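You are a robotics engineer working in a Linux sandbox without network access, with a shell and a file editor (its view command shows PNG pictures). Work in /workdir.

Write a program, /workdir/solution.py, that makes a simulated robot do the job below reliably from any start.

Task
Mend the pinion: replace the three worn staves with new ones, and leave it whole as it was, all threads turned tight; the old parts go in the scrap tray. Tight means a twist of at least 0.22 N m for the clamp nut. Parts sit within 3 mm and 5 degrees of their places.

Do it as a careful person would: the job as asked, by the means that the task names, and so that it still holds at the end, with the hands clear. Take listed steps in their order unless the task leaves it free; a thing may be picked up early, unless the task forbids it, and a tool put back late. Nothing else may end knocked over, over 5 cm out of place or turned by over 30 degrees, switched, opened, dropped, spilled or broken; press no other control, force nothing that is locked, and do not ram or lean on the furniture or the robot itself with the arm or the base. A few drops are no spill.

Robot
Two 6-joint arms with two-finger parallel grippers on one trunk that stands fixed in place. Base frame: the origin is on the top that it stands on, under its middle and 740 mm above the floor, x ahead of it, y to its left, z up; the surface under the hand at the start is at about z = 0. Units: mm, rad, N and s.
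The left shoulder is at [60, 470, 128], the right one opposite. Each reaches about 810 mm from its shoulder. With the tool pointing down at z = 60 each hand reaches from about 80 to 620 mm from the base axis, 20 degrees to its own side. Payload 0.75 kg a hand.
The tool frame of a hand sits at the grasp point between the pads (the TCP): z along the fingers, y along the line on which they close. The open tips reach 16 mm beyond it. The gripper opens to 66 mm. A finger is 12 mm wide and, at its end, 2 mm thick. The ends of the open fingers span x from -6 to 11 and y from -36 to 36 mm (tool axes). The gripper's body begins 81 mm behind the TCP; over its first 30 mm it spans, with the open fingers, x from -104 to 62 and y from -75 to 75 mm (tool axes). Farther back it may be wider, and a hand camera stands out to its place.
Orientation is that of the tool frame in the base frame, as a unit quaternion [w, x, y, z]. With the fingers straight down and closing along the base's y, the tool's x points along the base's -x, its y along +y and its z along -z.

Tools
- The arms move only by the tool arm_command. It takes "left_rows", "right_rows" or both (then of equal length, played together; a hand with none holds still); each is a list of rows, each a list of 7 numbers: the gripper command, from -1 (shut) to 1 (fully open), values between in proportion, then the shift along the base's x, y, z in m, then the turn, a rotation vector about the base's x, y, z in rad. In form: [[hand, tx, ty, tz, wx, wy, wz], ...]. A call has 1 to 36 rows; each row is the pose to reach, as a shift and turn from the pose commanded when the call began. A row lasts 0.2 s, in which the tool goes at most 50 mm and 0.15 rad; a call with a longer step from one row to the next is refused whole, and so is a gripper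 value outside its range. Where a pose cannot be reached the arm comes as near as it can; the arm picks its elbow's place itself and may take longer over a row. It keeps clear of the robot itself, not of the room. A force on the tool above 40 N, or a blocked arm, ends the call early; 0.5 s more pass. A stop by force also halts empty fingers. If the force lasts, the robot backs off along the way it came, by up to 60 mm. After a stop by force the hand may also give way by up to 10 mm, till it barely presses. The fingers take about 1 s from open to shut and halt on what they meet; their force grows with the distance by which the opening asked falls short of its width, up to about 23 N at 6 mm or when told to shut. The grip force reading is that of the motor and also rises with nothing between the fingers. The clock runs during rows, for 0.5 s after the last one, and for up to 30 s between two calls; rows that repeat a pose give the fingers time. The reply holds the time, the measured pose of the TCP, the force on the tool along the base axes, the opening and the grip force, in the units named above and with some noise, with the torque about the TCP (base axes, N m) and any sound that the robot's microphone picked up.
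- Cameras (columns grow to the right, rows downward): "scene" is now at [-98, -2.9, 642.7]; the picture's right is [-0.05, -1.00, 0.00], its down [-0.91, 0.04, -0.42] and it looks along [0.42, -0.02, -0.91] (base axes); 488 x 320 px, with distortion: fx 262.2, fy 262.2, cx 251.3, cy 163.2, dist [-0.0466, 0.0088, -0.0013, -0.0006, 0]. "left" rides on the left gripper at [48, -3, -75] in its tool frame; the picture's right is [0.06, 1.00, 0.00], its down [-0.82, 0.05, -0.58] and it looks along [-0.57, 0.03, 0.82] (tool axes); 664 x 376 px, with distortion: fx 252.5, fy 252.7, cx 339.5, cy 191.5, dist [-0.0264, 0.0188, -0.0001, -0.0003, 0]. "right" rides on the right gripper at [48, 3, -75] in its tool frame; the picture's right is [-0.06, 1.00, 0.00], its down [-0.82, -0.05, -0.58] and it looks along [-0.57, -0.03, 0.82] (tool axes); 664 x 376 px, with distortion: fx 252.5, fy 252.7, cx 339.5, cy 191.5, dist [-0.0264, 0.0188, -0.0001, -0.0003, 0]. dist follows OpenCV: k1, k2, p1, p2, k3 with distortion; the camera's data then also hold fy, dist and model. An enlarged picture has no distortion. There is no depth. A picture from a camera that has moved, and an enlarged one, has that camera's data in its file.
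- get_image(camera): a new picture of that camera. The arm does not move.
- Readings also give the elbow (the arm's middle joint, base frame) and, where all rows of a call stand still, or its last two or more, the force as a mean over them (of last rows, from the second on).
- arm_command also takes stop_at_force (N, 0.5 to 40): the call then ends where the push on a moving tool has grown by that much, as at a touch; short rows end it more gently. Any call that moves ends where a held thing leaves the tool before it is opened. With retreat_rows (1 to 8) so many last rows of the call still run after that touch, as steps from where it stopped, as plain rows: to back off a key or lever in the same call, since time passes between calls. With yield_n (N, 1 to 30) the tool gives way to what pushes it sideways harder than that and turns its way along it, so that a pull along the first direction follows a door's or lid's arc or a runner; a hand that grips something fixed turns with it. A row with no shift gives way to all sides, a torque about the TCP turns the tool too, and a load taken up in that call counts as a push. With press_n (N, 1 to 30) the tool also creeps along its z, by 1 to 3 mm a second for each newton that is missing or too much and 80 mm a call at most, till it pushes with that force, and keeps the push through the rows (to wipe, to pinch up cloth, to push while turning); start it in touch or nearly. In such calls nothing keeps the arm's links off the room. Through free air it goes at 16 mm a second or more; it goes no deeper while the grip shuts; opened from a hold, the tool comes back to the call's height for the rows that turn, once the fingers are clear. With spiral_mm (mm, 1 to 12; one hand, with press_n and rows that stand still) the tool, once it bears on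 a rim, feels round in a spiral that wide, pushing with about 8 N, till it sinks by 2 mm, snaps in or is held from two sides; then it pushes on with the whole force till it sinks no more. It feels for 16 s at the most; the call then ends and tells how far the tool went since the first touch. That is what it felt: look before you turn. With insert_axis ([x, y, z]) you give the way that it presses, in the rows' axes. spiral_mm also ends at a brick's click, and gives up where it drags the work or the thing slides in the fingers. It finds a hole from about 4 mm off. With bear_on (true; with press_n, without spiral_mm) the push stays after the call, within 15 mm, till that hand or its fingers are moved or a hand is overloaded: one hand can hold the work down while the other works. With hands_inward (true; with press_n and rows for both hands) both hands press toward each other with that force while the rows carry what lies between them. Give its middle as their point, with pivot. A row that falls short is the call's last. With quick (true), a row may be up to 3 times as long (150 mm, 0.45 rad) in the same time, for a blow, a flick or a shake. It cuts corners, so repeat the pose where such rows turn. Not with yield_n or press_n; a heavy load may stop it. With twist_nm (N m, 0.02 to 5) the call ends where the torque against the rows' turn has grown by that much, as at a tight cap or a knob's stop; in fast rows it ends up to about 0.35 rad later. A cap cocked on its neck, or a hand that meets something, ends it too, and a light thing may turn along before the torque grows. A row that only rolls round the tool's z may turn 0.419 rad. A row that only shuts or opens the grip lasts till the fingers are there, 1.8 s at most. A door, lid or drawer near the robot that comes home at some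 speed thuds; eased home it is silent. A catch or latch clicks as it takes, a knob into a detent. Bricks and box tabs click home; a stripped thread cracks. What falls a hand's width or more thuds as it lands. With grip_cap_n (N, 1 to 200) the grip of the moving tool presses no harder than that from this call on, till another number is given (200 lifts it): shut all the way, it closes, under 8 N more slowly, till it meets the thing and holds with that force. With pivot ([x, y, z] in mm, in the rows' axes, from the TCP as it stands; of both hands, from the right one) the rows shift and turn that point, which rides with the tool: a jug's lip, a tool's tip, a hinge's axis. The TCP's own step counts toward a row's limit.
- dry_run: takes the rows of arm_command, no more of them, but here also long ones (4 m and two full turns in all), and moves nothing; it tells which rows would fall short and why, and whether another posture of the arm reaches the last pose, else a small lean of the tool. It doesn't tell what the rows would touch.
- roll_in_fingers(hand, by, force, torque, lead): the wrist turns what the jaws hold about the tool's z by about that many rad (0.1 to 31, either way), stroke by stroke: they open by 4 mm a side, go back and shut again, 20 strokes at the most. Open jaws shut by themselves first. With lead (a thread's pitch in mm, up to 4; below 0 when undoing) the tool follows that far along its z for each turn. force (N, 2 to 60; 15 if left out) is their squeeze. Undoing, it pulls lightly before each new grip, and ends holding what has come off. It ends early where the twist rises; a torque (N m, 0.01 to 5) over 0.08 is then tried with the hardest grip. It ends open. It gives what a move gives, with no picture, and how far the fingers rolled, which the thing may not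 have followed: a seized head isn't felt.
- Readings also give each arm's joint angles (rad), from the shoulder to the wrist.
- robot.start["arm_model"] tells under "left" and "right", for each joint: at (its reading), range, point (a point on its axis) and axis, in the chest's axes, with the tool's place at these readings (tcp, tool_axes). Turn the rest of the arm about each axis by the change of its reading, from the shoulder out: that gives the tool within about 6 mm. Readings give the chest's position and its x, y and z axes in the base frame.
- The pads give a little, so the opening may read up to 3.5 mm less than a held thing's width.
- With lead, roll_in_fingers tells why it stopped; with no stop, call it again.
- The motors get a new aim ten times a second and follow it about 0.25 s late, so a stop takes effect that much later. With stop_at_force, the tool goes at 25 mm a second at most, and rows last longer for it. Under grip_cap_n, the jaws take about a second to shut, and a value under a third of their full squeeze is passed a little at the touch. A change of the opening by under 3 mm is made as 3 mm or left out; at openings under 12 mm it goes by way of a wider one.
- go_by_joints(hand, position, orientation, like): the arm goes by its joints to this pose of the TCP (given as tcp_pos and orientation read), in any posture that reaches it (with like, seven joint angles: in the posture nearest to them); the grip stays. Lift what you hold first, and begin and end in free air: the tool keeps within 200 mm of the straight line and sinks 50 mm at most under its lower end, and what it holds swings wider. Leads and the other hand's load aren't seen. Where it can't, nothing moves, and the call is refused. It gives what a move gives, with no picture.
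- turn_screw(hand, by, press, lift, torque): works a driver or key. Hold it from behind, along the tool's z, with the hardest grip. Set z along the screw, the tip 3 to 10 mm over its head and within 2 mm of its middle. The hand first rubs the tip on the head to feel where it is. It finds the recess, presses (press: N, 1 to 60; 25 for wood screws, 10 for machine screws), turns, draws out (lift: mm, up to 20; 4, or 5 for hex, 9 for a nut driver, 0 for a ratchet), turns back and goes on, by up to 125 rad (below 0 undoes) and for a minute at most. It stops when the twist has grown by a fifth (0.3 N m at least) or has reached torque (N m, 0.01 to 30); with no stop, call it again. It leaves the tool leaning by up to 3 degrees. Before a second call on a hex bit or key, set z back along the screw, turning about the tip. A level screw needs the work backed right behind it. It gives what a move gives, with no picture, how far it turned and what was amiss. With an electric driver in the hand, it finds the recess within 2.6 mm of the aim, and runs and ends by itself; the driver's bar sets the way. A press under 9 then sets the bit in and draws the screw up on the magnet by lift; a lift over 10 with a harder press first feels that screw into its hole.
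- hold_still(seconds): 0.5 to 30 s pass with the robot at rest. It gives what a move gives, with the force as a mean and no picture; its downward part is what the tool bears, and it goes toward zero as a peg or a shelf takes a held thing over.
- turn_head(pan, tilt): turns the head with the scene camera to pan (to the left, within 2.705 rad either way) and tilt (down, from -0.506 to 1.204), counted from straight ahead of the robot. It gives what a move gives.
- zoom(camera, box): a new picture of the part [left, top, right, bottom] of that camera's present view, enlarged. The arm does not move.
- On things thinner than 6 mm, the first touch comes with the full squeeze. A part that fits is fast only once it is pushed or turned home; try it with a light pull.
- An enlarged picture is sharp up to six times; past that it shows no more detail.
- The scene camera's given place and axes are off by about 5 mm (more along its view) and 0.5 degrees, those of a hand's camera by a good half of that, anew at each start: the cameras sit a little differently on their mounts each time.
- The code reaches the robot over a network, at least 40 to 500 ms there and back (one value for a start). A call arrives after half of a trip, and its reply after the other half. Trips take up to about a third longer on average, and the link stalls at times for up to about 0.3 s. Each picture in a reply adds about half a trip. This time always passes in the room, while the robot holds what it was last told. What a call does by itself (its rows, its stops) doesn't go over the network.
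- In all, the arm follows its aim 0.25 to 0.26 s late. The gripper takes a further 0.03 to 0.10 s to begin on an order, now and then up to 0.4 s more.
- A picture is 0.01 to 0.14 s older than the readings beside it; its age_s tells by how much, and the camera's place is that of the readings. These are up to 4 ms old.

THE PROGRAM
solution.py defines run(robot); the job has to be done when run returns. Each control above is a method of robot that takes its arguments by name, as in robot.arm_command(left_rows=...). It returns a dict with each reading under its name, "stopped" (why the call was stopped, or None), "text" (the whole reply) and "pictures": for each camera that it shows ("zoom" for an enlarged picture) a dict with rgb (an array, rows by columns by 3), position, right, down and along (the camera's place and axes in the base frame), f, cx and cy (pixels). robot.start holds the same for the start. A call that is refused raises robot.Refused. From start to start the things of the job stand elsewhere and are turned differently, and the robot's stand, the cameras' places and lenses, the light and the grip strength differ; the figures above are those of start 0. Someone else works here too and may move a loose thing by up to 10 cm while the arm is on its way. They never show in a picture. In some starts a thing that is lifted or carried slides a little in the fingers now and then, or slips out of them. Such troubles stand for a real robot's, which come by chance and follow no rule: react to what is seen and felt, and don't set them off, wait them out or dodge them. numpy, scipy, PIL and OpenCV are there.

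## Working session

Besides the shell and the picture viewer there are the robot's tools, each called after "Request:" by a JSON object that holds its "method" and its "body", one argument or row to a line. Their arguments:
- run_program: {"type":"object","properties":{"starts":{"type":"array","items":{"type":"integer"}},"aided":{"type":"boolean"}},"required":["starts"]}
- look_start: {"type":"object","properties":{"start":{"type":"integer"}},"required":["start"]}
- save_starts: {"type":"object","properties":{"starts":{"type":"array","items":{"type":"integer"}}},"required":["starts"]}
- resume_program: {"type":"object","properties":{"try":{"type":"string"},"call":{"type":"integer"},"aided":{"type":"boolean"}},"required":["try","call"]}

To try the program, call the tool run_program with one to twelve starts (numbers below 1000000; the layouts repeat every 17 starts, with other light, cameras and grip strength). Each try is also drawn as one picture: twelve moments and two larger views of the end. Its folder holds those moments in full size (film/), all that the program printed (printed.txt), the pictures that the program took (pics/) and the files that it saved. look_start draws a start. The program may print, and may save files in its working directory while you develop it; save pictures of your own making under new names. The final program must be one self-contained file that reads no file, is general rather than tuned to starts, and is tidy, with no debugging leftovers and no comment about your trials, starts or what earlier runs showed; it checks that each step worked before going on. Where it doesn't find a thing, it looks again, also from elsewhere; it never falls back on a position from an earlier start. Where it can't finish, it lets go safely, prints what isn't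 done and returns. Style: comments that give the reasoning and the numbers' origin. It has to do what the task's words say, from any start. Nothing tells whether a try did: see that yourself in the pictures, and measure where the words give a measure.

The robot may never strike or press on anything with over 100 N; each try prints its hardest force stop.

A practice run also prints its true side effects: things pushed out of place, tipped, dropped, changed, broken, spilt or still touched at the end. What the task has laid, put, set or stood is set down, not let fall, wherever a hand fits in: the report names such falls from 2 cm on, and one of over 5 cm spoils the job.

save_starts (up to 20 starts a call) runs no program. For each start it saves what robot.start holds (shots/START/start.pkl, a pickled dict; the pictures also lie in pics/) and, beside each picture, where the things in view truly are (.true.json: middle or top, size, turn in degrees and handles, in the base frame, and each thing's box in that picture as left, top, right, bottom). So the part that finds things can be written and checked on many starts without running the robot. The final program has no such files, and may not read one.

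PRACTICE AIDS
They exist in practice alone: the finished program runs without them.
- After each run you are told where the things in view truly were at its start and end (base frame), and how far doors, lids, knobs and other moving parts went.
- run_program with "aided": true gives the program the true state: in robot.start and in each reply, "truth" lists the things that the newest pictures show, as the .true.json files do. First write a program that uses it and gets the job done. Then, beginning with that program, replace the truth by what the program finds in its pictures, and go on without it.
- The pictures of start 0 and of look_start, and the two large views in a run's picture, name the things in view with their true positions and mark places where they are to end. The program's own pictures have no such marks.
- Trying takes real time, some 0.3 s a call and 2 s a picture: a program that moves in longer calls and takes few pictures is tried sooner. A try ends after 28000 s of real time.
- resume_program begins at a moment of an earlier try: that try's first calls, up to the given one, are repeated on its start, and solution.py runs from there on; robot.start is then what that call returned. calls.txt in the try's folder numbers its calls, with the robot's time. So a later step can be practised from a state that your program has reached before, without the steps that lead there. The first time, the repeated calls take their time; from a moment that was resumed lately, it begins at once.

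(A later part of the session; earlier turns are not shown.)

Request:
{"method": "run_program", "body": {
  "starts": [0,1,2,4,8,9,10,12,14,16,27,33]
}}

```text
start 0: the program ran to its end; ended at 17 s after 13 calls; force stops 0; side effects: none; picture: runs/035_start0/film.png
truly, at the start (base frame, mm): pale stave middle [298.0, 333.0, 54.0], turned -94.0 degrees; pale stave middle [230.0, 75.0, 76.0], turned -90.0 degrees; pale stave middle [294.0, 273.0, 54.0], turned -94.0 degrees; pale stave middle [160.0, 75.0, 76.0], turned -90.0 degrees; pale stave middle [290.0, 213.0, 54.0], turned -94.0 degrees; pale stave middle [160.0, 5.0, 76.0], turned -90.0 degrees; top disc middle [195.0, 40.0, 133.0], turned -90.0 degrees; clamp nut middle [195.0, 40.0, 165.0], turned -90.0 degrees; worn stave middle [145.0, 40.0, 76.0], turned -90.0 degrees; scrap top [234.0, -188.0, 4.0], turned -118.0 degrees; stave rack middle [294.0, 273.0, 8.0], turned -94.0 degrees; lantern leaflet middle [459.0, -210.0, 133.0], turned -90.0 degrees; scrap tray middle [234.0, -188.0, 18.0], turned -118.0 degrees
truly, at the end (base frame, mm): pale stave middle [195.0, -10.0, 76.0], turned -90.0 degrees; pale stave middle [298.0, 333.0, 54.0], turned -94.0 degrees; pale stave middle [230.0, 75.0, 76.0], turned -90.0 degrees; pale stave middle [294.0, 273.0, 54.0], turned -94.0 degrees; pale stave middle [160.0, 75.0, 76.0], turned -90.0 degrees; pale stave middle [290.0, 213.0, 54.0], turned -94.0 degrees; pale stave middle [160.0, 5.0, 76.0], turned -90.0 degrees; top disc middle [195.0, 40.0, 133.0], turned -90.0 degrees; clamp nut middle [195.0, 40.0, 165.0], turned -90.0 degrees; worn stave middle [230.0, 5.0, 76.0], turned -90.0 degrees; worn stave middle [195.0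, 90.0, 76.0], turned -90.0 degrees; worn stave middle [145.0, 40.0, 76.0], turned -90.0 degrees; scrap top [234.0, -188.0, 4.0], turned -118.0 degrees; scrap tray middle [234.0, -188.0, 18.0], turned -118.0 degrees; stave rack middle [294.0, 273.0, 8.0], turned -94.0 degrees; lantern leaflet middle [459.0, -210.0, 133.0], turned -90.0 degrees
^^^^^
  File "solution.py", line 762, in read
    joints = np.array(reply[self.side + '_joint angles'])[JOINTS]
                      ~~~~~^^^^^^^^^^^^^^^^^^^^^^^^^^^^^
KeyError: 'right_joint angles'

start 1: the program ran to its end; ended at 17 s after 13 calls; force stops 0; side effects: none; picture: runs/035_start1/film.png
truly, at the start (base frame, mm): pale stave middle [245.0, -60.0, 76.0], turned -90.0 degrees; pale stave middle [402.0, 280.0, 54.0], turned -108.0 degrees; pale stave middle [280.0, 25.0, 76.0], turned -90.0 degrees; pale stave middle [384.0, 223.0, 54.0], turned -108.0 degrees; pale stave middle [210.0, 25.0, 76.0], turned -90.0 degrees; pale stave middle [365.0, 166.0, 54.0], turned -108.0 degrees; pale stave middle [210.0, -45.0, 76.0], turned -90.0 degrees; top disc middle [245.0, -10.0, 133.0], turned -90.0 degrees; clamp nut middle [245.0, -10.0, 165.0], turned -90.0 degrees; worn stave middle [280.0, -45.0, 76.0], turned -90.0 degrees; worn stave middle [245.0, 40.0, 76.0], turned -90.0 degrees; worn stave middle [195.0, -10.0, 76.0], turned -90.0 degrees; scrap top [218.0, -265.0, 4.0], turned -106.0 degrees; scrap tray middle [218.0, -265.0, 18.0], turned -106.0 degrees; stave rack middle [384.0, 223.0, 8.0], turned -108.0 degrees; lantern leaflet middle [510.0, -273.0, 133.0], turned -101.0 degrees
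truly, at the end (base frame, mm): pale stave middle [245.0, -60.0, 76.0], turned -90.0 degrees; pale stave middle [402.0, 280.0, 54.0], turned -108.0 degrees; pale stave middle [295.0, -10.0, 76.0], turned -90.0 degrees; pale stave middle [280.0, 25.0, 76.0], turned -90.0 degrees; pale stave middle [384.0, 223.0, 54.0], turned -108.0 degrees; pale stave middle [210.0, 25.0, 76.0], turned -90.0 degrees; pale stave middle [365.0, 166.0, 54.0], turned -108.0 degrees; pale stave middle [210.0, -45.0, 76.0], turned -90.0 degrees; top disc middle [245.0, -10.0, 133.0], turned -90.0 degrees; clamp nut middle [245.0, -10.0, 165.0], turned -90.0 degrees; worn stave middle [280.0, -45.0, 76.0], turned -90.0 degrees; worn stave middle [245.0, 40.0, 76.0], turned -90.0 degrees; worn stave middle [195.0, -10.0, 76.0], turned -90.0 degrees; scrap top [218.0, -265.0, 4.0], turned -106.0 degrees; lantern leaflet middle [510.0, -273.0, 133.0], turned -101.0 degrees; stave rack middle [384.0, 223.0, 8.0], turned -108.0 degrees
^^^^^^
  File "solution.py", line 762, in read
    joints = np.array(reply[self.side + '_joint angles'])[JOINTS]
                      ~~~~~^^^^^^^^^^^^^^^^^^^^^^^^^^^^^
KeyError: 'left_joint angles'

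start 2: the program ran to its end; ended at 17 s after 13 calls; force stops 0; side effects: none; picture: runs/035_start2/film.png
truly, at the start (base frame, mm): pale stave middle [121.0, 337.0, 54.0], turned -83.0 degrees; pale stave middle [128.0, 277.0, 54.0], turned -83.0 degrees; pale stave middle [110.0, 75.0, 76.0], turned -90.0 degrees; pale stave middle [135.0, 217.0, 54.0], turned -83.0 degrees; pale stave middle [110.0, 5.0, 76.0], turned -90.0 degrees; top disc middle [145.0, 40.0, 133.0], turned -90.0 degrees; clamp nut middle [145.0, 40.0, 165.0], turned -90.0 degrees; worn stave middle [95.0, 40.0, 76.0], turned -90.0 degrees; scrap top [152.0, -180.0, 4.0], turned -126.0 degrees; stave rack middle [128.0, 277.0, 8.0], turned -83.0 degrees; lantern leaflet middle [401.0, -137.0, 133.0], turned -96.0 degrees
truly, at the end (base frame, mm): pale stave middle [145.0, -10.0, 76.0], turned -90.0 degrees; pale stave middle [121.0, 337.0, 54.0], turned -83.0 degrees; pale stave middle [180.0, 75.0, 76.0], turned -90.0 degrees; pale stave middle [128.0, 277.0, 54.0], turned -83.0 degrees; pale stave middle [110.0, 75.0, 76.0], turned -90.0 degrees; pale stave middle [135.0, 217.0, 54.0], turned -83.0 degrees; pale stave middle [110.0, 5.0, 76.0], turned -90.0 degrees; top disc middle [145.0, 40.0, 133.0], turned -90.0 degrees; clamp nut middle [145.0, 40.0, 165.0], turned -90.0 degrees; worn stave middle [180.0, 5.0, 76.0], turned -90.0 degrees; worn stave middle [145.0, 90.0, 76.0], turned -90.0 degrees; worn stave middle [95.0, 40.0, 76.0], turned -90.0 degrees; scrap top [152.0, -180.0, 4.0], turned -126.0 degrees; scrap tray middle [152.0, -180.0, 18.0], turned -126.0 degrees; lantern leaflet middle [401.0, -137.0, 133.0], turned -96.0 degrees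; stave rack middle [128.0, 277.0, 8.0], turned -83.0 degrees
^^^^^
  File "solution.py", line 762, in read
    joints = np.array(reply[self.side + '_joint angles'])[JOINTS]
                      ~~~~~^^^^^^^^^^^^^^^^^^^^^^^^^^^^^
KeyError: 'right_joint angles'

start 4: the program ran to its end; ended at 16 s after 13 calls; force stops 0; side effects: none; picture: runs/035_start4/film.png
truly, at the start (base frame, mm): pale stave middle [245.0, -10.0, 76.0], turned -90.0 degrees; pale stave middle [375.0, 271.0, 54.0], turned -59.0 degrees; pale stave middle [280.0, 75.0, 76.0], turned -90.0 degrees; pale stave middle [407.0, 220.0, 54.0], turned -59.0 degrees; pale stave middle [210.0, 75.0, 76.0], turned -90.0 degrees; pale stave middle [438.0, 168.0, 54.0], turned -59.0 degrees; pale stave middle [210.0, 5.0, 76.0], turned -90.0 degrees; top disc middle [245.0, 40.0, 133.0], turned -90.0 degrees; clamp nut middle [245.0, 40.0, 165.0], turned -90.0 degrees; worn stave middle [280.0, 5.0, 76.0], turned -90.0 degrees; worn stave middle [245.0, 90.0, 76.0], turned -90.0 degrees; worn stave middle [195.0, 40.0, 76.0], turned -90.0 degrees; scrap top [289.0, -172.0, 4.0], turned -59.0 degrees; scrap tray middle [289.0, -172.0, 18.0], turned -59.0 degrees; stave rack middle [407.0, 220.0, 8.0], turned -59.0 degrees; lantern leaflet middle [536.0, -228.0, 133.0], turned -100.0 degrees
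truly, at the end (base frame, mm): pale stave middle [245.0, -10.0, 76.0], turned -90.0 degrees; pale stave middle [375.0, 271.0, 54.0], turned -59.0 degrees; pale stave middle [280.0, 75.0, 76.0], turned -90.0 degrees; pale stave middle [407.0, 220.0, 54.0], turned -59.0 degrees; pale stave middle [210.0, 75.0, 76.0], turned -90.0 degrees; pale stave middle [438.0, 168.0, 54.0], turned -59.0 degrees; pale stave middle [210.0, 5.0, 76.0], turned -90.0 degrees; top disc middle [245.0, 40.0, 133.0], turned -90.0 degrees; clamp nut middle [245.0, 40.0, 165.0], turned -90.0 degrees; worn stave middle [280.0, 5.0, 76.0], turned -90.0 degrees; worn stave middle [245.0, 90.0, 76.0], turned -90.0 degrees; worn stave middle [195.0, 40.0, 76.0], turned -90.0 degrees; scrap top [289.0, -172.0, 4.0], turned -59.0 degrees; scrap tray middle [289.0, -172.0, 18.0], turned -59.0 degrees; stave rack middle [407.0, 220.0, 8.0], turned -59.0 degrees; lantern leaflet middle [536.0, -228.0, 133.0], turned -100.0 degrees
^^^^^
  File "solution.py", line 762, in read
    joints = np.array(reply[self.side + '_joint angles'])[JOINTS]
                      ~~~~~^^^^^^^^^^^^^^^^^^^^^^^^^^^^^
KeyError: 'right_joint angles'

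start 8: the program ran to its end; ended at 21 s after 13 calls; force stops 0; side effects: none; picture: runs/035_start8/film.png
truly, at the start (base frame, mm): pale stave middle [133.0, 230.0, 54.0], turned -89.0 degrees; pale stave middle [280.0, 75.0, 76.0], turned -90.0 degrees; pale stave middle [134.0, 170.0, 54.0], turned -89.0 degrees; pale stave middle [210.0, 75.0, 76.0], turned -90.0 degrees; pale stave middle [135.0, 110.0, 54.0], turned -89.0 degrees; pale stave middle [210.0, 5.0, 76.0], turned -90.0 degrees; top disc middle [245.0, 40.0, 133.0], turned -90.0 degrees; clamp nut middle [245.0, 40.0, 165.0], turned -90.0 degrees; worn stave middle [280.0, 5.0, 76.0], turned -90.0 degrees; worn stave middle [245.0, 90.0, 76.0], turned -90.0 degrees; worn stave middle [195.0, 40.0, 76.0], turned -90.0 degrees; scrap top [221.0, -259.0, 4.0], turned -113.0 degrees; stave rack middle [134.0, 170.0, 8.0], turned -89.0 degrees; scrap tray middle [221.0, -259.0, 18.0], turned -113.0 degrees
truly, at the end (base frame, mm): pale stave middle [245.0, -10.0, 76.0], turned -90.0 degrees; pale stave middle [133.0, 230.0, 54.0], turned -89.0 degrees; pale stave middle [280.0, 75.0, 76.0], turned -90.0 degrees; pale stave middle [134.0, 170.0, 54.0], turned -89.0 degrees; pale stave middle [210.0, 75.0, 76.0], turned -90.0 degrees; pale stave middle [135.0, 110.0, 54.0], turned -89.0 degrees; pale stave middle [210.0, 5.0, 76.0], turned -90.0 degrees; top disc middle [245.0, 40.0, 133.0], turned -90.0 degrees; clamp nut middle [245.0, 40.0, 165.0], turned -90.0 degrees; worn stave middle [280.0, 5.0, 76.0], turned -90.0 degrees; worn stave middle [245.0, 90.0, 76.0], turned -90.0 degrees; worn stave middle [195.0, 40.0, 76.0], turned -90.0 degrees; scrap top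 [221.0, -259.0, 4.0], turned -113.0 degrees; stave rack middle [134.0, 170.0, 8.0], turned -89.0 degrees; scrap tray middle [221.0, -259.0, 18.0], turned -113.0 degrees; lantern leaflet middle [533.0, -158.0, 133.0], turned -80.0 degrees
^^^^^
  File "solution.py", line 762, in read
    joints = np.array(reply[self.side + '_joint angles'])[JOINTS]
                      ~~~~~^^^^^^^^^^^^^^^^^^^^^^^^^^^^^
KeyError: 'right_joint angles'

start 9: the program ran to its end; ended at 16 s after 13 calls; force stops 0; side effects: none; picture: runs/035_start9/film.png
truly, at the start (base frame, mm): pale stave middle [295.0, -60.0, 76.0], turned -90.0 degrees; pale stave middle [228.0, 289.0, 54.0], turned -114.0 degrees; pale stave middle [330.0, 25.0, 76.0], turned -90.0 degrees; pale stave middle [204.0, 234.0, 54.0], turned -114.0 degrees; pale stave middle [260.0, 25.0, 76.0], turned -90.0 degrees; pale stave middle [179.0, 179.0, 54.0], turned -114.0 degrees; pale stave middle [260.0, -45.0, 76.0], turned -90.0 degrees; top disc middle [295.0, -10.0, 133.0], turned -90.0 degrees; clamp nut middle [295.0, -10.0, 165.0], turned -90.0 degrees; worn stave middle [330.0, -45.0, 76.0], turned -90.0 degrees; worn stave middle [295.0, 40.0, 76.0], turned -90.0 degrees; worn stave middle [245.0, -10.0, 76.0], turned -90.0 degrees; scrap top [257.0, -291.0, 4.0], turned -88.0 degrees; stave rack middle [204.0, 234.0, 8.0], turned -114.0 degrees; scrap tray middle [257.0, -291.0, 18.0], turned -88.0 degrees; lantern leaflet middle [582.0, -183.0, 133.0], turned -88.0 degrees
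truly, at the end (base frame, mm): pale stave middle [295.0, -60.0, 76.0], turned -90.0 degrees; pale stave middle [228.0, 289.0, 54.0], turned -114.0 degrees; pale stave middle [330.0, 25.0, 76.0], turned -90.0 degrees; pale stave middle [204.0, 234.0, 54.0], turned -114.0 degrees; pale stave middle [260.0, 25.0, 76.0], turned -90.0 degrees; pale stave middle [179.0, 179.0, 54.0], turned -114.0 degrees; pale stave middle [260.0, -45.0, 76.0], turned -90.0 degrees; top disc middle [295.0, -10.0, 133.0], turned -90.0 degrees; clamp nut middle [295.0, -10.0, 165.0], turned -90.0 degrees; worn stave middle [330.0, -45.0, 76.0], turned -90.0 degrees; worn stave middle [295.0, 40.0, 76.0], turned -90.0 degrees; worn stave middle [245.0, -10.0, 76.0], turned -90.0 degrees; scrap top [257.0, -291.0, 4.0], turned -88.0 degrees; stave rack middle [204.0, 234.0, 8.0], turned -114.0 degrees; scrap tray middle [257.0, -291.0, 18.0], turned -88.0 degrees; lantern leaflet middle [582.0, -183.0, 133.0], turned -88.0 degrees
^^^^^^
  File "solution.py", line 762, in read
    joints = np.array(reply[self.side + '_joint angles'])[JOINTS]
                      ~~~~~^^^^^^^^^^^^^^^^^^^^^^^^^^^^^
KeyError: 'left_joint angles'

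start 10: the program ran to its end; ended at 17 s after 13 calls; force stops 0; side effects: none; picture: runs/035_start10/film.png
truly, at the start (base frame, mm): pale stave middle [291.0, 316.0, 54.0], turned -103.0 degrees; pale stave middle [230.0, 75.0, 76.0], turned -90.0 degrees; pale stave middle [277.0, 257.0, 54.0], turned -103.0 degrees; pale stave middle [160.0, 75.0, 76.0], turned -90.0 degrees; pale stave middle [264.0, 199.0, 54.0], turned -103.0 degrees; pale stave middle [160.0, 5.0, 76.0], turned -90.0 degrees; top disc middle [195.0, 40.0, 133.0], turned -90.0 degrees; clamp nut middle [195.0, 40.0, 165.0], turned -90.0 degrees; worn stave middle [145.0, 40.0, 76.0], turned -90.0 degrees; scrap top [197.0, -220.0, 4.0], turned -103.0 degrees; stave rack middle [277.0, 257.0, 8.0], turned -103.0 degrees; lantern leaflet middle [501.0, -204.0, 133.0], turned -92.0 degrees; scrap tray middle [197.0, -220.0, 18.0], turned -103.0 degrees
truly, at the end (base frame, mm): pale stave middle [195.0, -10.0, 76.0], turned -90.0 degrees; pale stave middle [291.0, 316.0, 54.0], turned -103.0 degrees; pale stave middle [230.0, 75.0, 76.0], turned -90.0 degrees; pale stave middle [277.0, 257.0, 54.0], turned -103.0 degrees; pale stave middle [160.0, 75.0, 76.0], turned -90.0 degrees; pale stave middle [264.0, 199.0, 54.0], turned -103.0 degrees; pale stave middle [160.0, 5.0, 76.0], turned -90.0 degrees; top disc middle [195.0, 40.0, 133.0], turned -90.0 degrees; clamp nut middle [195.0, 40.0, 165.0], turned -90.0 degrees; worn stave middle [230.0, 5.0, 76.0], turned -90.0 degrees; worn stave middle [195.0, 90.0, 76.0], turned -90.0 degrees; worn stave middle [145.0, 40.0, 76.0], turned -90.0 degrees; scrap top [197.0, -220.0, 4.0], turned -103.0 degrees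; scrap tray middle [197.0, -220.0, 18.0], turned -103.0 degrees; stave rack middle [277.0, 257.0, 8.0], turned -103.0 degrees; lantern leaflet middle [501.0, -204.0, 133.0], turned -92.0 degrees
^^^^^
  File "solution.py", line 762, in read
    joints = np.array(reply[self.side + '_joint angles'])[JOINTS]
                      ~~~~~^^^^^^^^^^^^^^^^^^^^^^^^^^^^^
KeyError: 'right_joint angles'

start 12: the program ran to its end; ended at 15 s after 13 calls; force stops 0; side effects: none; picture: runs/035_start12/film.png
truly, at the start (base frame, mm): pale stave middle [295.0, -10.0, 76.0], turned -90.0 degrees; pale stave middle [224.0, 347.0, 54.0], turned -81.0 degrees; pale stave middle [330.0, 75.0, 76.0], turned -90.0 degrees; pale stave middle [233.0, 288.0, 54.0], turned -81.0 degrees; pale stave middle [260.0, 75.0, 76.0], turned -90.0 degrees; pale stave middle [242.0, 229.0, 54.0], turned -81.0 degrees; pale stave middle [260.0, 5.0, 76.0], turned -90.0 degrees; top disc middle [295.0, 40.0, 133.0], turned -90.0 degrees; clamp nut middle [295.0, 40.0, 165.0], turned -90.0 degrees; worn stave middle [330.0, 5.0, 76.0], turned -90.0 degrees; worn stave middle [295.0, 90.0, 76.0], turned -90.0 degrees; worn stave middle [245.0, 40.0, 76.0], turned -90.0 degrees; scrap top [275.0, -242.0, 4.0], turned -61.0 degrees; stave rack middle [233.0, 288.0, 8.0], turned -81.0 degrees; scrap tray middle [275.0, -242.0, 18.0], turned -61.0 degrees; lantern leaflet middle [551.0, -229.0, 133.0], turned -90.0 degrees
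truly, at the end (base frame, mm): pale stave middle [295.0, -10.0, 76.0], turned -90.0 degrees; pale stave middle [224.0, 347.0, 54.0], turned -81.0 degrees; pale stave middle [330.0, 75.0, 76.0], turned -90.0 degrees; pale stave middle [233.0, 288.0, 54.0], turned -81.0 degrees; pale stave middle [260.0, 75.0, 76.0], turned -90.0 degrees; pale stave middle [242.0, 229.0, 54.0], turned -81.0 degrees; pale stave middle [260.0, 5.0, 76.0], turned -90.0 degrees; top disc middle [295.0, 40.0, 133.0], turned -90.0 degrees; clamp nut middle [295.0, 40.0, 165.0], turned -90.0 degrees; worn stave middle [330.0, 5.0, 76.0], turned -90.0 degrees; worn stave middle [295.0, 90.0, 76.0], turned -90.0 degrees; worn stave middle [245.0, 40.0, 76.0], turned -90.0 degrees; scrap top [275.0, -242.0, 4.0], turned -61.0 degrees; scrap tray middle [275.0, -242.0, 18.0], turned -61.0 degrees; stave rack middle [233.0, 288.0, 8.0], turned -81.0 degrees; lantern leaflet middle [551.0, -229.0, 133.0], turned -90.0 degrees
^^^^^
  File "solution.py", line 762, in read
    joints = np.array(reply[self.side + '_joint angles'])[JOINTS]
                      ~~~~~^^^^^^^^^^^^^^^^^^^^^^^^^^^^^
KeyError: 'right_joint angles'

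start 14: the program ran to its end; ended at 20 s after 13 calls; force stops 0; side effects: none; picture: runs/035_start14/film.png
truly, at the start (base frame, mm): pale stave middle [295.0, -10.0, 76.0], turned -90.0 degrees; pale stave middle [217.0, 276.0, 54.0], turned -98.0 degrees; pale stave middle [330.0, 75.0, 76.0], turned -90.0 degrees; pale stave middle [209.0, 216.0, 54.0], turned -98.0 degrees; pale stave middle [260.0, 75.0, 76.0], turned -90.0 degrees; pale stave middle [200.0, 157.0, 54.0], turned -98.0 degrees; pale stave middle [260.0, 5.0, 76.0], turned -90.0 degrees; top disc middle [295.0, 40.0, 133.0], turned -90.0 degrees; clamp nut middle [295.0, 40.0, 165.0], turned -90.0 degrees; worn stave middle [295.0, 90.0, 76.0], turned -90.0 degrees; worn stave middle [245.0, 40.0, 76.0], turned -90.0 degrees; scrap top [266.0, -213.0, 4.0], turned -80.0 degrees; stave rack middle [209.0, 216.0, 8.0], turned -98.0 degrees; scrap tray middle [266.0, -213.0, 18.0], turned -80.0 degrees
truly, at the end (base frame, mm): pale stave middle [295.0, -10.0, 76.0], turned -90.0 degrees; pale stave middle [217.0, 276.0, 54.0], turned -98.0 degrees; pale stave middle [330.0, 75.0, 76.0], turned -90.0 degrees; pale stave middle [209.0, 216.0, 54.0], turned -98.0 degrees; pale stave middle [260.0, 75.0, 76.0], turned -90.0 degrees; pale stave middle [200.0, 157.0, 54.0], turned -98.0 degrees; pale stave middle [260.0, 5.0, 76.0], turned -90.0 degrees; top disc middle [295.0, 40.0, 133.0], turned -90.0 degrees; clamp nut middle [295.0, 40.0, 165.0], turned -90.0 degrees; worn stave middle [330.0, 5.0, 76.0], turned -90.0 degrees; worn stave middle [295.0, 90.0, 76.0], turned -90.0 degrees; worn stave middle [245.0, 40.0, 76.0], turned -90.0 degrees; scrap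 top [266.0, -213.0, 4.0], turned -80.0 degrees; scrap tray middle [266.0, -213.0, 18.0], turned -80.0 degrees; stave rack middle [209.0, 216.0, 8.0], turned -98.0 degrees; lantern leaflet middle [572.0, -195.0, 133.0], turned -100.0 degrees
^^^^^
  File "solution.py", line 762, in read
    joints = np.array(reply[self.side + '_joint angles'])[JOINTS]
                      ~~~~~^^^^^^^^^^^^^^^^^^^^^^^^^^^^^
KeyError: 'right_joint angles'

start 16: the program ran to its end; ended at 16 s after 13 calls; force stops 0; side effects: none; picture: runs/035_start16/film.png
truly, at the start (base frame, mm): pale stave middle [295.0, -110.0, 76.0], turned -90.0 degrees; pale stave middle [181.0, 290.0, 54.0], turned -80.0 degrees; pale stave middle [330.0, -25.0, 76.0], turned -90.0 degrees; pale stave middle [191.0, 230.0, 54.0], turned -80.0 degrees; pale stave middle [260.0, -25.0, 76.0], turned -90.0 degrees; pale stave middle [202.0, 171.0, 54.0], turned -80.0 degrees; pale stave middle [260.0, -95.0, 76.0], turned -90.0 degrees; top disc middle [295.0, -60.0, 133.0], turned -90.0 degrees; clamp nut middle [295.0, -60.0, 165.0], turned -90.0 degrees; worn stave middle [330.0, -95.0, 76.0], turned -90.0 degrees; worn stave middle [295.0, -10.0, 76.0], turned -90.0 degrees; worn stave middle [245.0, -60.0, 76.0], turned -90.0 degrees; scrap top [227.0, -260.0, 4.0], turned -126.0 degrees; scrap tray middle [227.0, -260.0, 18.0], turned -126.0 degrees; lantern leaflet middle [545.0, -263.0, 133.0], turned -86.0 degrees; stave rack middle [191.0, 230.0, 8.0], turned -80.0 degrees
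truly, at the end (base frame, mm): pale stave middle [295.0, -110.0, 76.0], turned -90.0 degrees; pale stave middle [181.0, 290.0, 54.0], turned -80.0 degrees; pale stave middle [345.0, -60.0, 76.0], turned -90.0 degrees; pale stave middle [330.0, -25.0, 76.0], turned -90.0 degrees; pale stave middle [191.0, 230.0, 54.0], turned -80.0 degrees; pale stave middle [260.0, -25.0, 76.0], turned -90.0 degrees; pale stave middle [202.0, 171.0, 54.0], turned -80.0 degrees; pale stave middle [260.0, -95.0, 76.0], turned -90.0 degrees; top disc middle [295.0, -60.0, 133.0], turned -90.0 degrees; clamp nut middle [295.0, -60.0, 165.0], turned -90.0 degrees; worn stave middle [330.0, -95.0, 76.0], turned -90.0 degrees; worn stave middle [295.0, -10.0, 76.0], turned -90.0 degrees; worn stave middle [245.0, -60.0, 76.0], turned -90.0 degrees; scrap top [227.0, -260.0, 4.0], turned -126.0 degrees; scrap tray middle [227.0, -260.0, 18.0], turned -126.0 degrees; stave rack middle [191.0, 230.0, 8.0], turned -80.0 degrees
^^^^^^
  File "solution.py", line 762, in read
    joints = np.array(reply[self.side + '_joint angles'])[JOINTS]
                      ~~~~~^^^^^^^^^^^^^^^^^^^^^^^^^^^^^
KeyError: 'left_joint angles'

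start 27: the program ran to its end; ended at 19 s after 13 calls; force stops 0; side effects: none; picture: runs/035_start27/film.png
truly, at the start (base frame, mm): pale stave middle [291.0, 316.0, 54.0], turned -103.0 degrees; pale stave middle [230.0, 75.0, 76.0], turned -90.0 degrees; pale stave middle [277.0, 257.0, 54.0], turned -103.0 degrees; pale stave middle [160.0, 75.0, 76.0], turned -90.0 degrees; pale stave middle [264.0, 199.0, 54.0], turned -103.0 degrees; pale stave middle [160.0, 5.0, 76.0], turned -90.0 degrees; top disc middle [195.0, 40.0, 133.0], turned -90.0 degrees; clamp nut middle [195.0, 40.0, 165.0], turned -90.0 degrees; worn stave middle [230.0, 5.0, 76.0], turned -90.0 degrees; worn stave middle [145.0, 40.0, 76.0], turned -90.0 degrees; scrap top [197.0, -220.0, 4.0], turned -103.0 degrees; stave rack middle [277.0, 257.0, 8.0], turned -103.0 degrees; lantern leaflet middle [501.0, -204.0, 133.0], turned -92.0 degrees; scrap tray middle [197.0, -220.0, 18.0], turned -103.0 degrees
truly, at the end (base frame, mm): pale stave middle [195.0, -10.0, 76.0], turned -90.0 degrees; pale stave middle [291.0, 316.0, 54.0], turned -103.0 degrees; pale stave middle [230.0, 75.0, 76.0], turned -90.0 degrees; pale stave middle [277.0, 257.0, 54.0], turned -103.0 degrees; pale stave middle [160.0, 75.0, 76.0], turned -90.0 degrees; pale stave middle [264.0, 199.0, 54.0], turned -103.0 degrees; pale stave middle [160.0, 5.0, 76.0], turned -90.0 degrees; top disc middle [195.0, 40.0, 133.0], turned -90.0 degrees; clamp nut middle [195.0, 40.0, 165.0], turned -90.0 degrees; worn stave middle [230.0, 5.0, 76.0], turned -90.0 degrees; worn stave middle [195.0, 90.0, 76.0], turned -90.0 degrees; worn stave middle [145.0, 40.0, 76.0], turned -90.0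 degrees; scrap top [197.0, -220.0, 4.0], turned -103.0 degrees; scrap tray middle [197.0, -220.0, 18.0], turned -103.0 degrees; stave rack middle [277.0, 257.0, 8.0], turned -103.0 degrees; lantern leaflet middle [501.0, -204.0, 133.0], turned -92.0 degrees
^^^^^
  File "solution.py", line 762, in read
    joints = np.array(reply[self.side + '_joint angles'])[JOINTS]
                      ~~~~~^^^^^^^^^^^^^^^^^^^^^^^^^^^^^
KeyError: 'right_joint angles'

start 33: the program ran to its end; ended at 19 s after 13 calls; force stops 0; side effects: none; picture: runs/035_start33/film.png
truly, at the start (base frame, mm): pale stave middle [295.0, -110.0, 76.0], turned -90.0 degrees; pale stave middle [181.0, 290.0, 54.0], turned -80.0 degrees; pale stave middle [330.0, -25.0, 76.0], turned -90.0 degrees; pale stave middle [191.0, 230.0, 54.0], turned -80.0 degrees; pale stave middle [260.0, -25.0, 76.0], turned -90.0 degrees; pale stave middle [202.0, 171.0, 54.0], turned -80.0 degrees; pale stave middle [260.0, -95.0, 76.0], turned -90.0 degrees; top disc middle [295.0, -60.0, 133.0], turned -90.0 degrees; clamp nut middle [295.0, -60.0, 165.0], turned -90.0 degrees; worn stave middle [330.0, -95.0, 76.0], turned -90.0 degrees; worn stave middle [295.0, -10.0, 76.0], turned -90.0 degrees; worn stave middle [245.0, -60.0, 76.0], turned -90.0 degrees; scrap top [227.0, -260.0, 4.0], turned -126.0 degrees; scrap tray middle [227.0, -260.0, 18.0], turned -126.0 degrees; stave rack middle [191.0, 230.0, 8.0], turned -80.0 degrees; lantern leaflet middle [545.0, -263.0, 133.0], turned -86.0 degrees
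truly, at the end (base frame, mm): pale stave middle [295.0, -110.0, 76.0], turned -90.0 degrees; pale stave middle [181.0, 290.0, 54.0], turned -80.0 degrees; pale stave middle [345.0, -60.0, 76.0], turned -90.0 degrees; pale stave middle [330.0, -25.0, 76.0], turned -90.0 degrees; pale stave middle [191.0, 230.0, 54.0], turned -80.0 degrees; pale stave middle [260.0, -25.0, 76.0], turned -90.0 degrees; pale stave middle [202.0, 171.0, 54.0], turned -80.0 degrees; pale stave middle [260.0, -95.0, 76.0], turned -90.0 degrees; top disc middle [295.0, -60.0, 133.0], turned -90.0 degrees; clamp nut middle [295.0, -60.0, 165.0], turned -90.0 degrees; worn stave middle [330.0, -95.0, 76.0], turned -90.0 degrees; worn stave middle [295.0, -10.0, 76.0], turned -90.0 degrees; worn stave middle [245.0, -60.0, 76.0], turned -90.0 degrees; scrap top [227.0, -260.0, 4.0], turned -126.0 degrees; scrap tray middle [227.0, -260.0, 18.0], turned -126.0 degrees; stave rack middle [191.0, 230.0, 8.0], turned -80.0 degrees
^^^^^^
  File "solution.py", line 762, in read
    joints = np.array(reply[self.side + '_joint angles'])[JOINTS]
                      ~~~~~^^^^^^^^^^^^^^^^^^^^^^^^^^^^^
KeyError: 'left_joint angles'
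```

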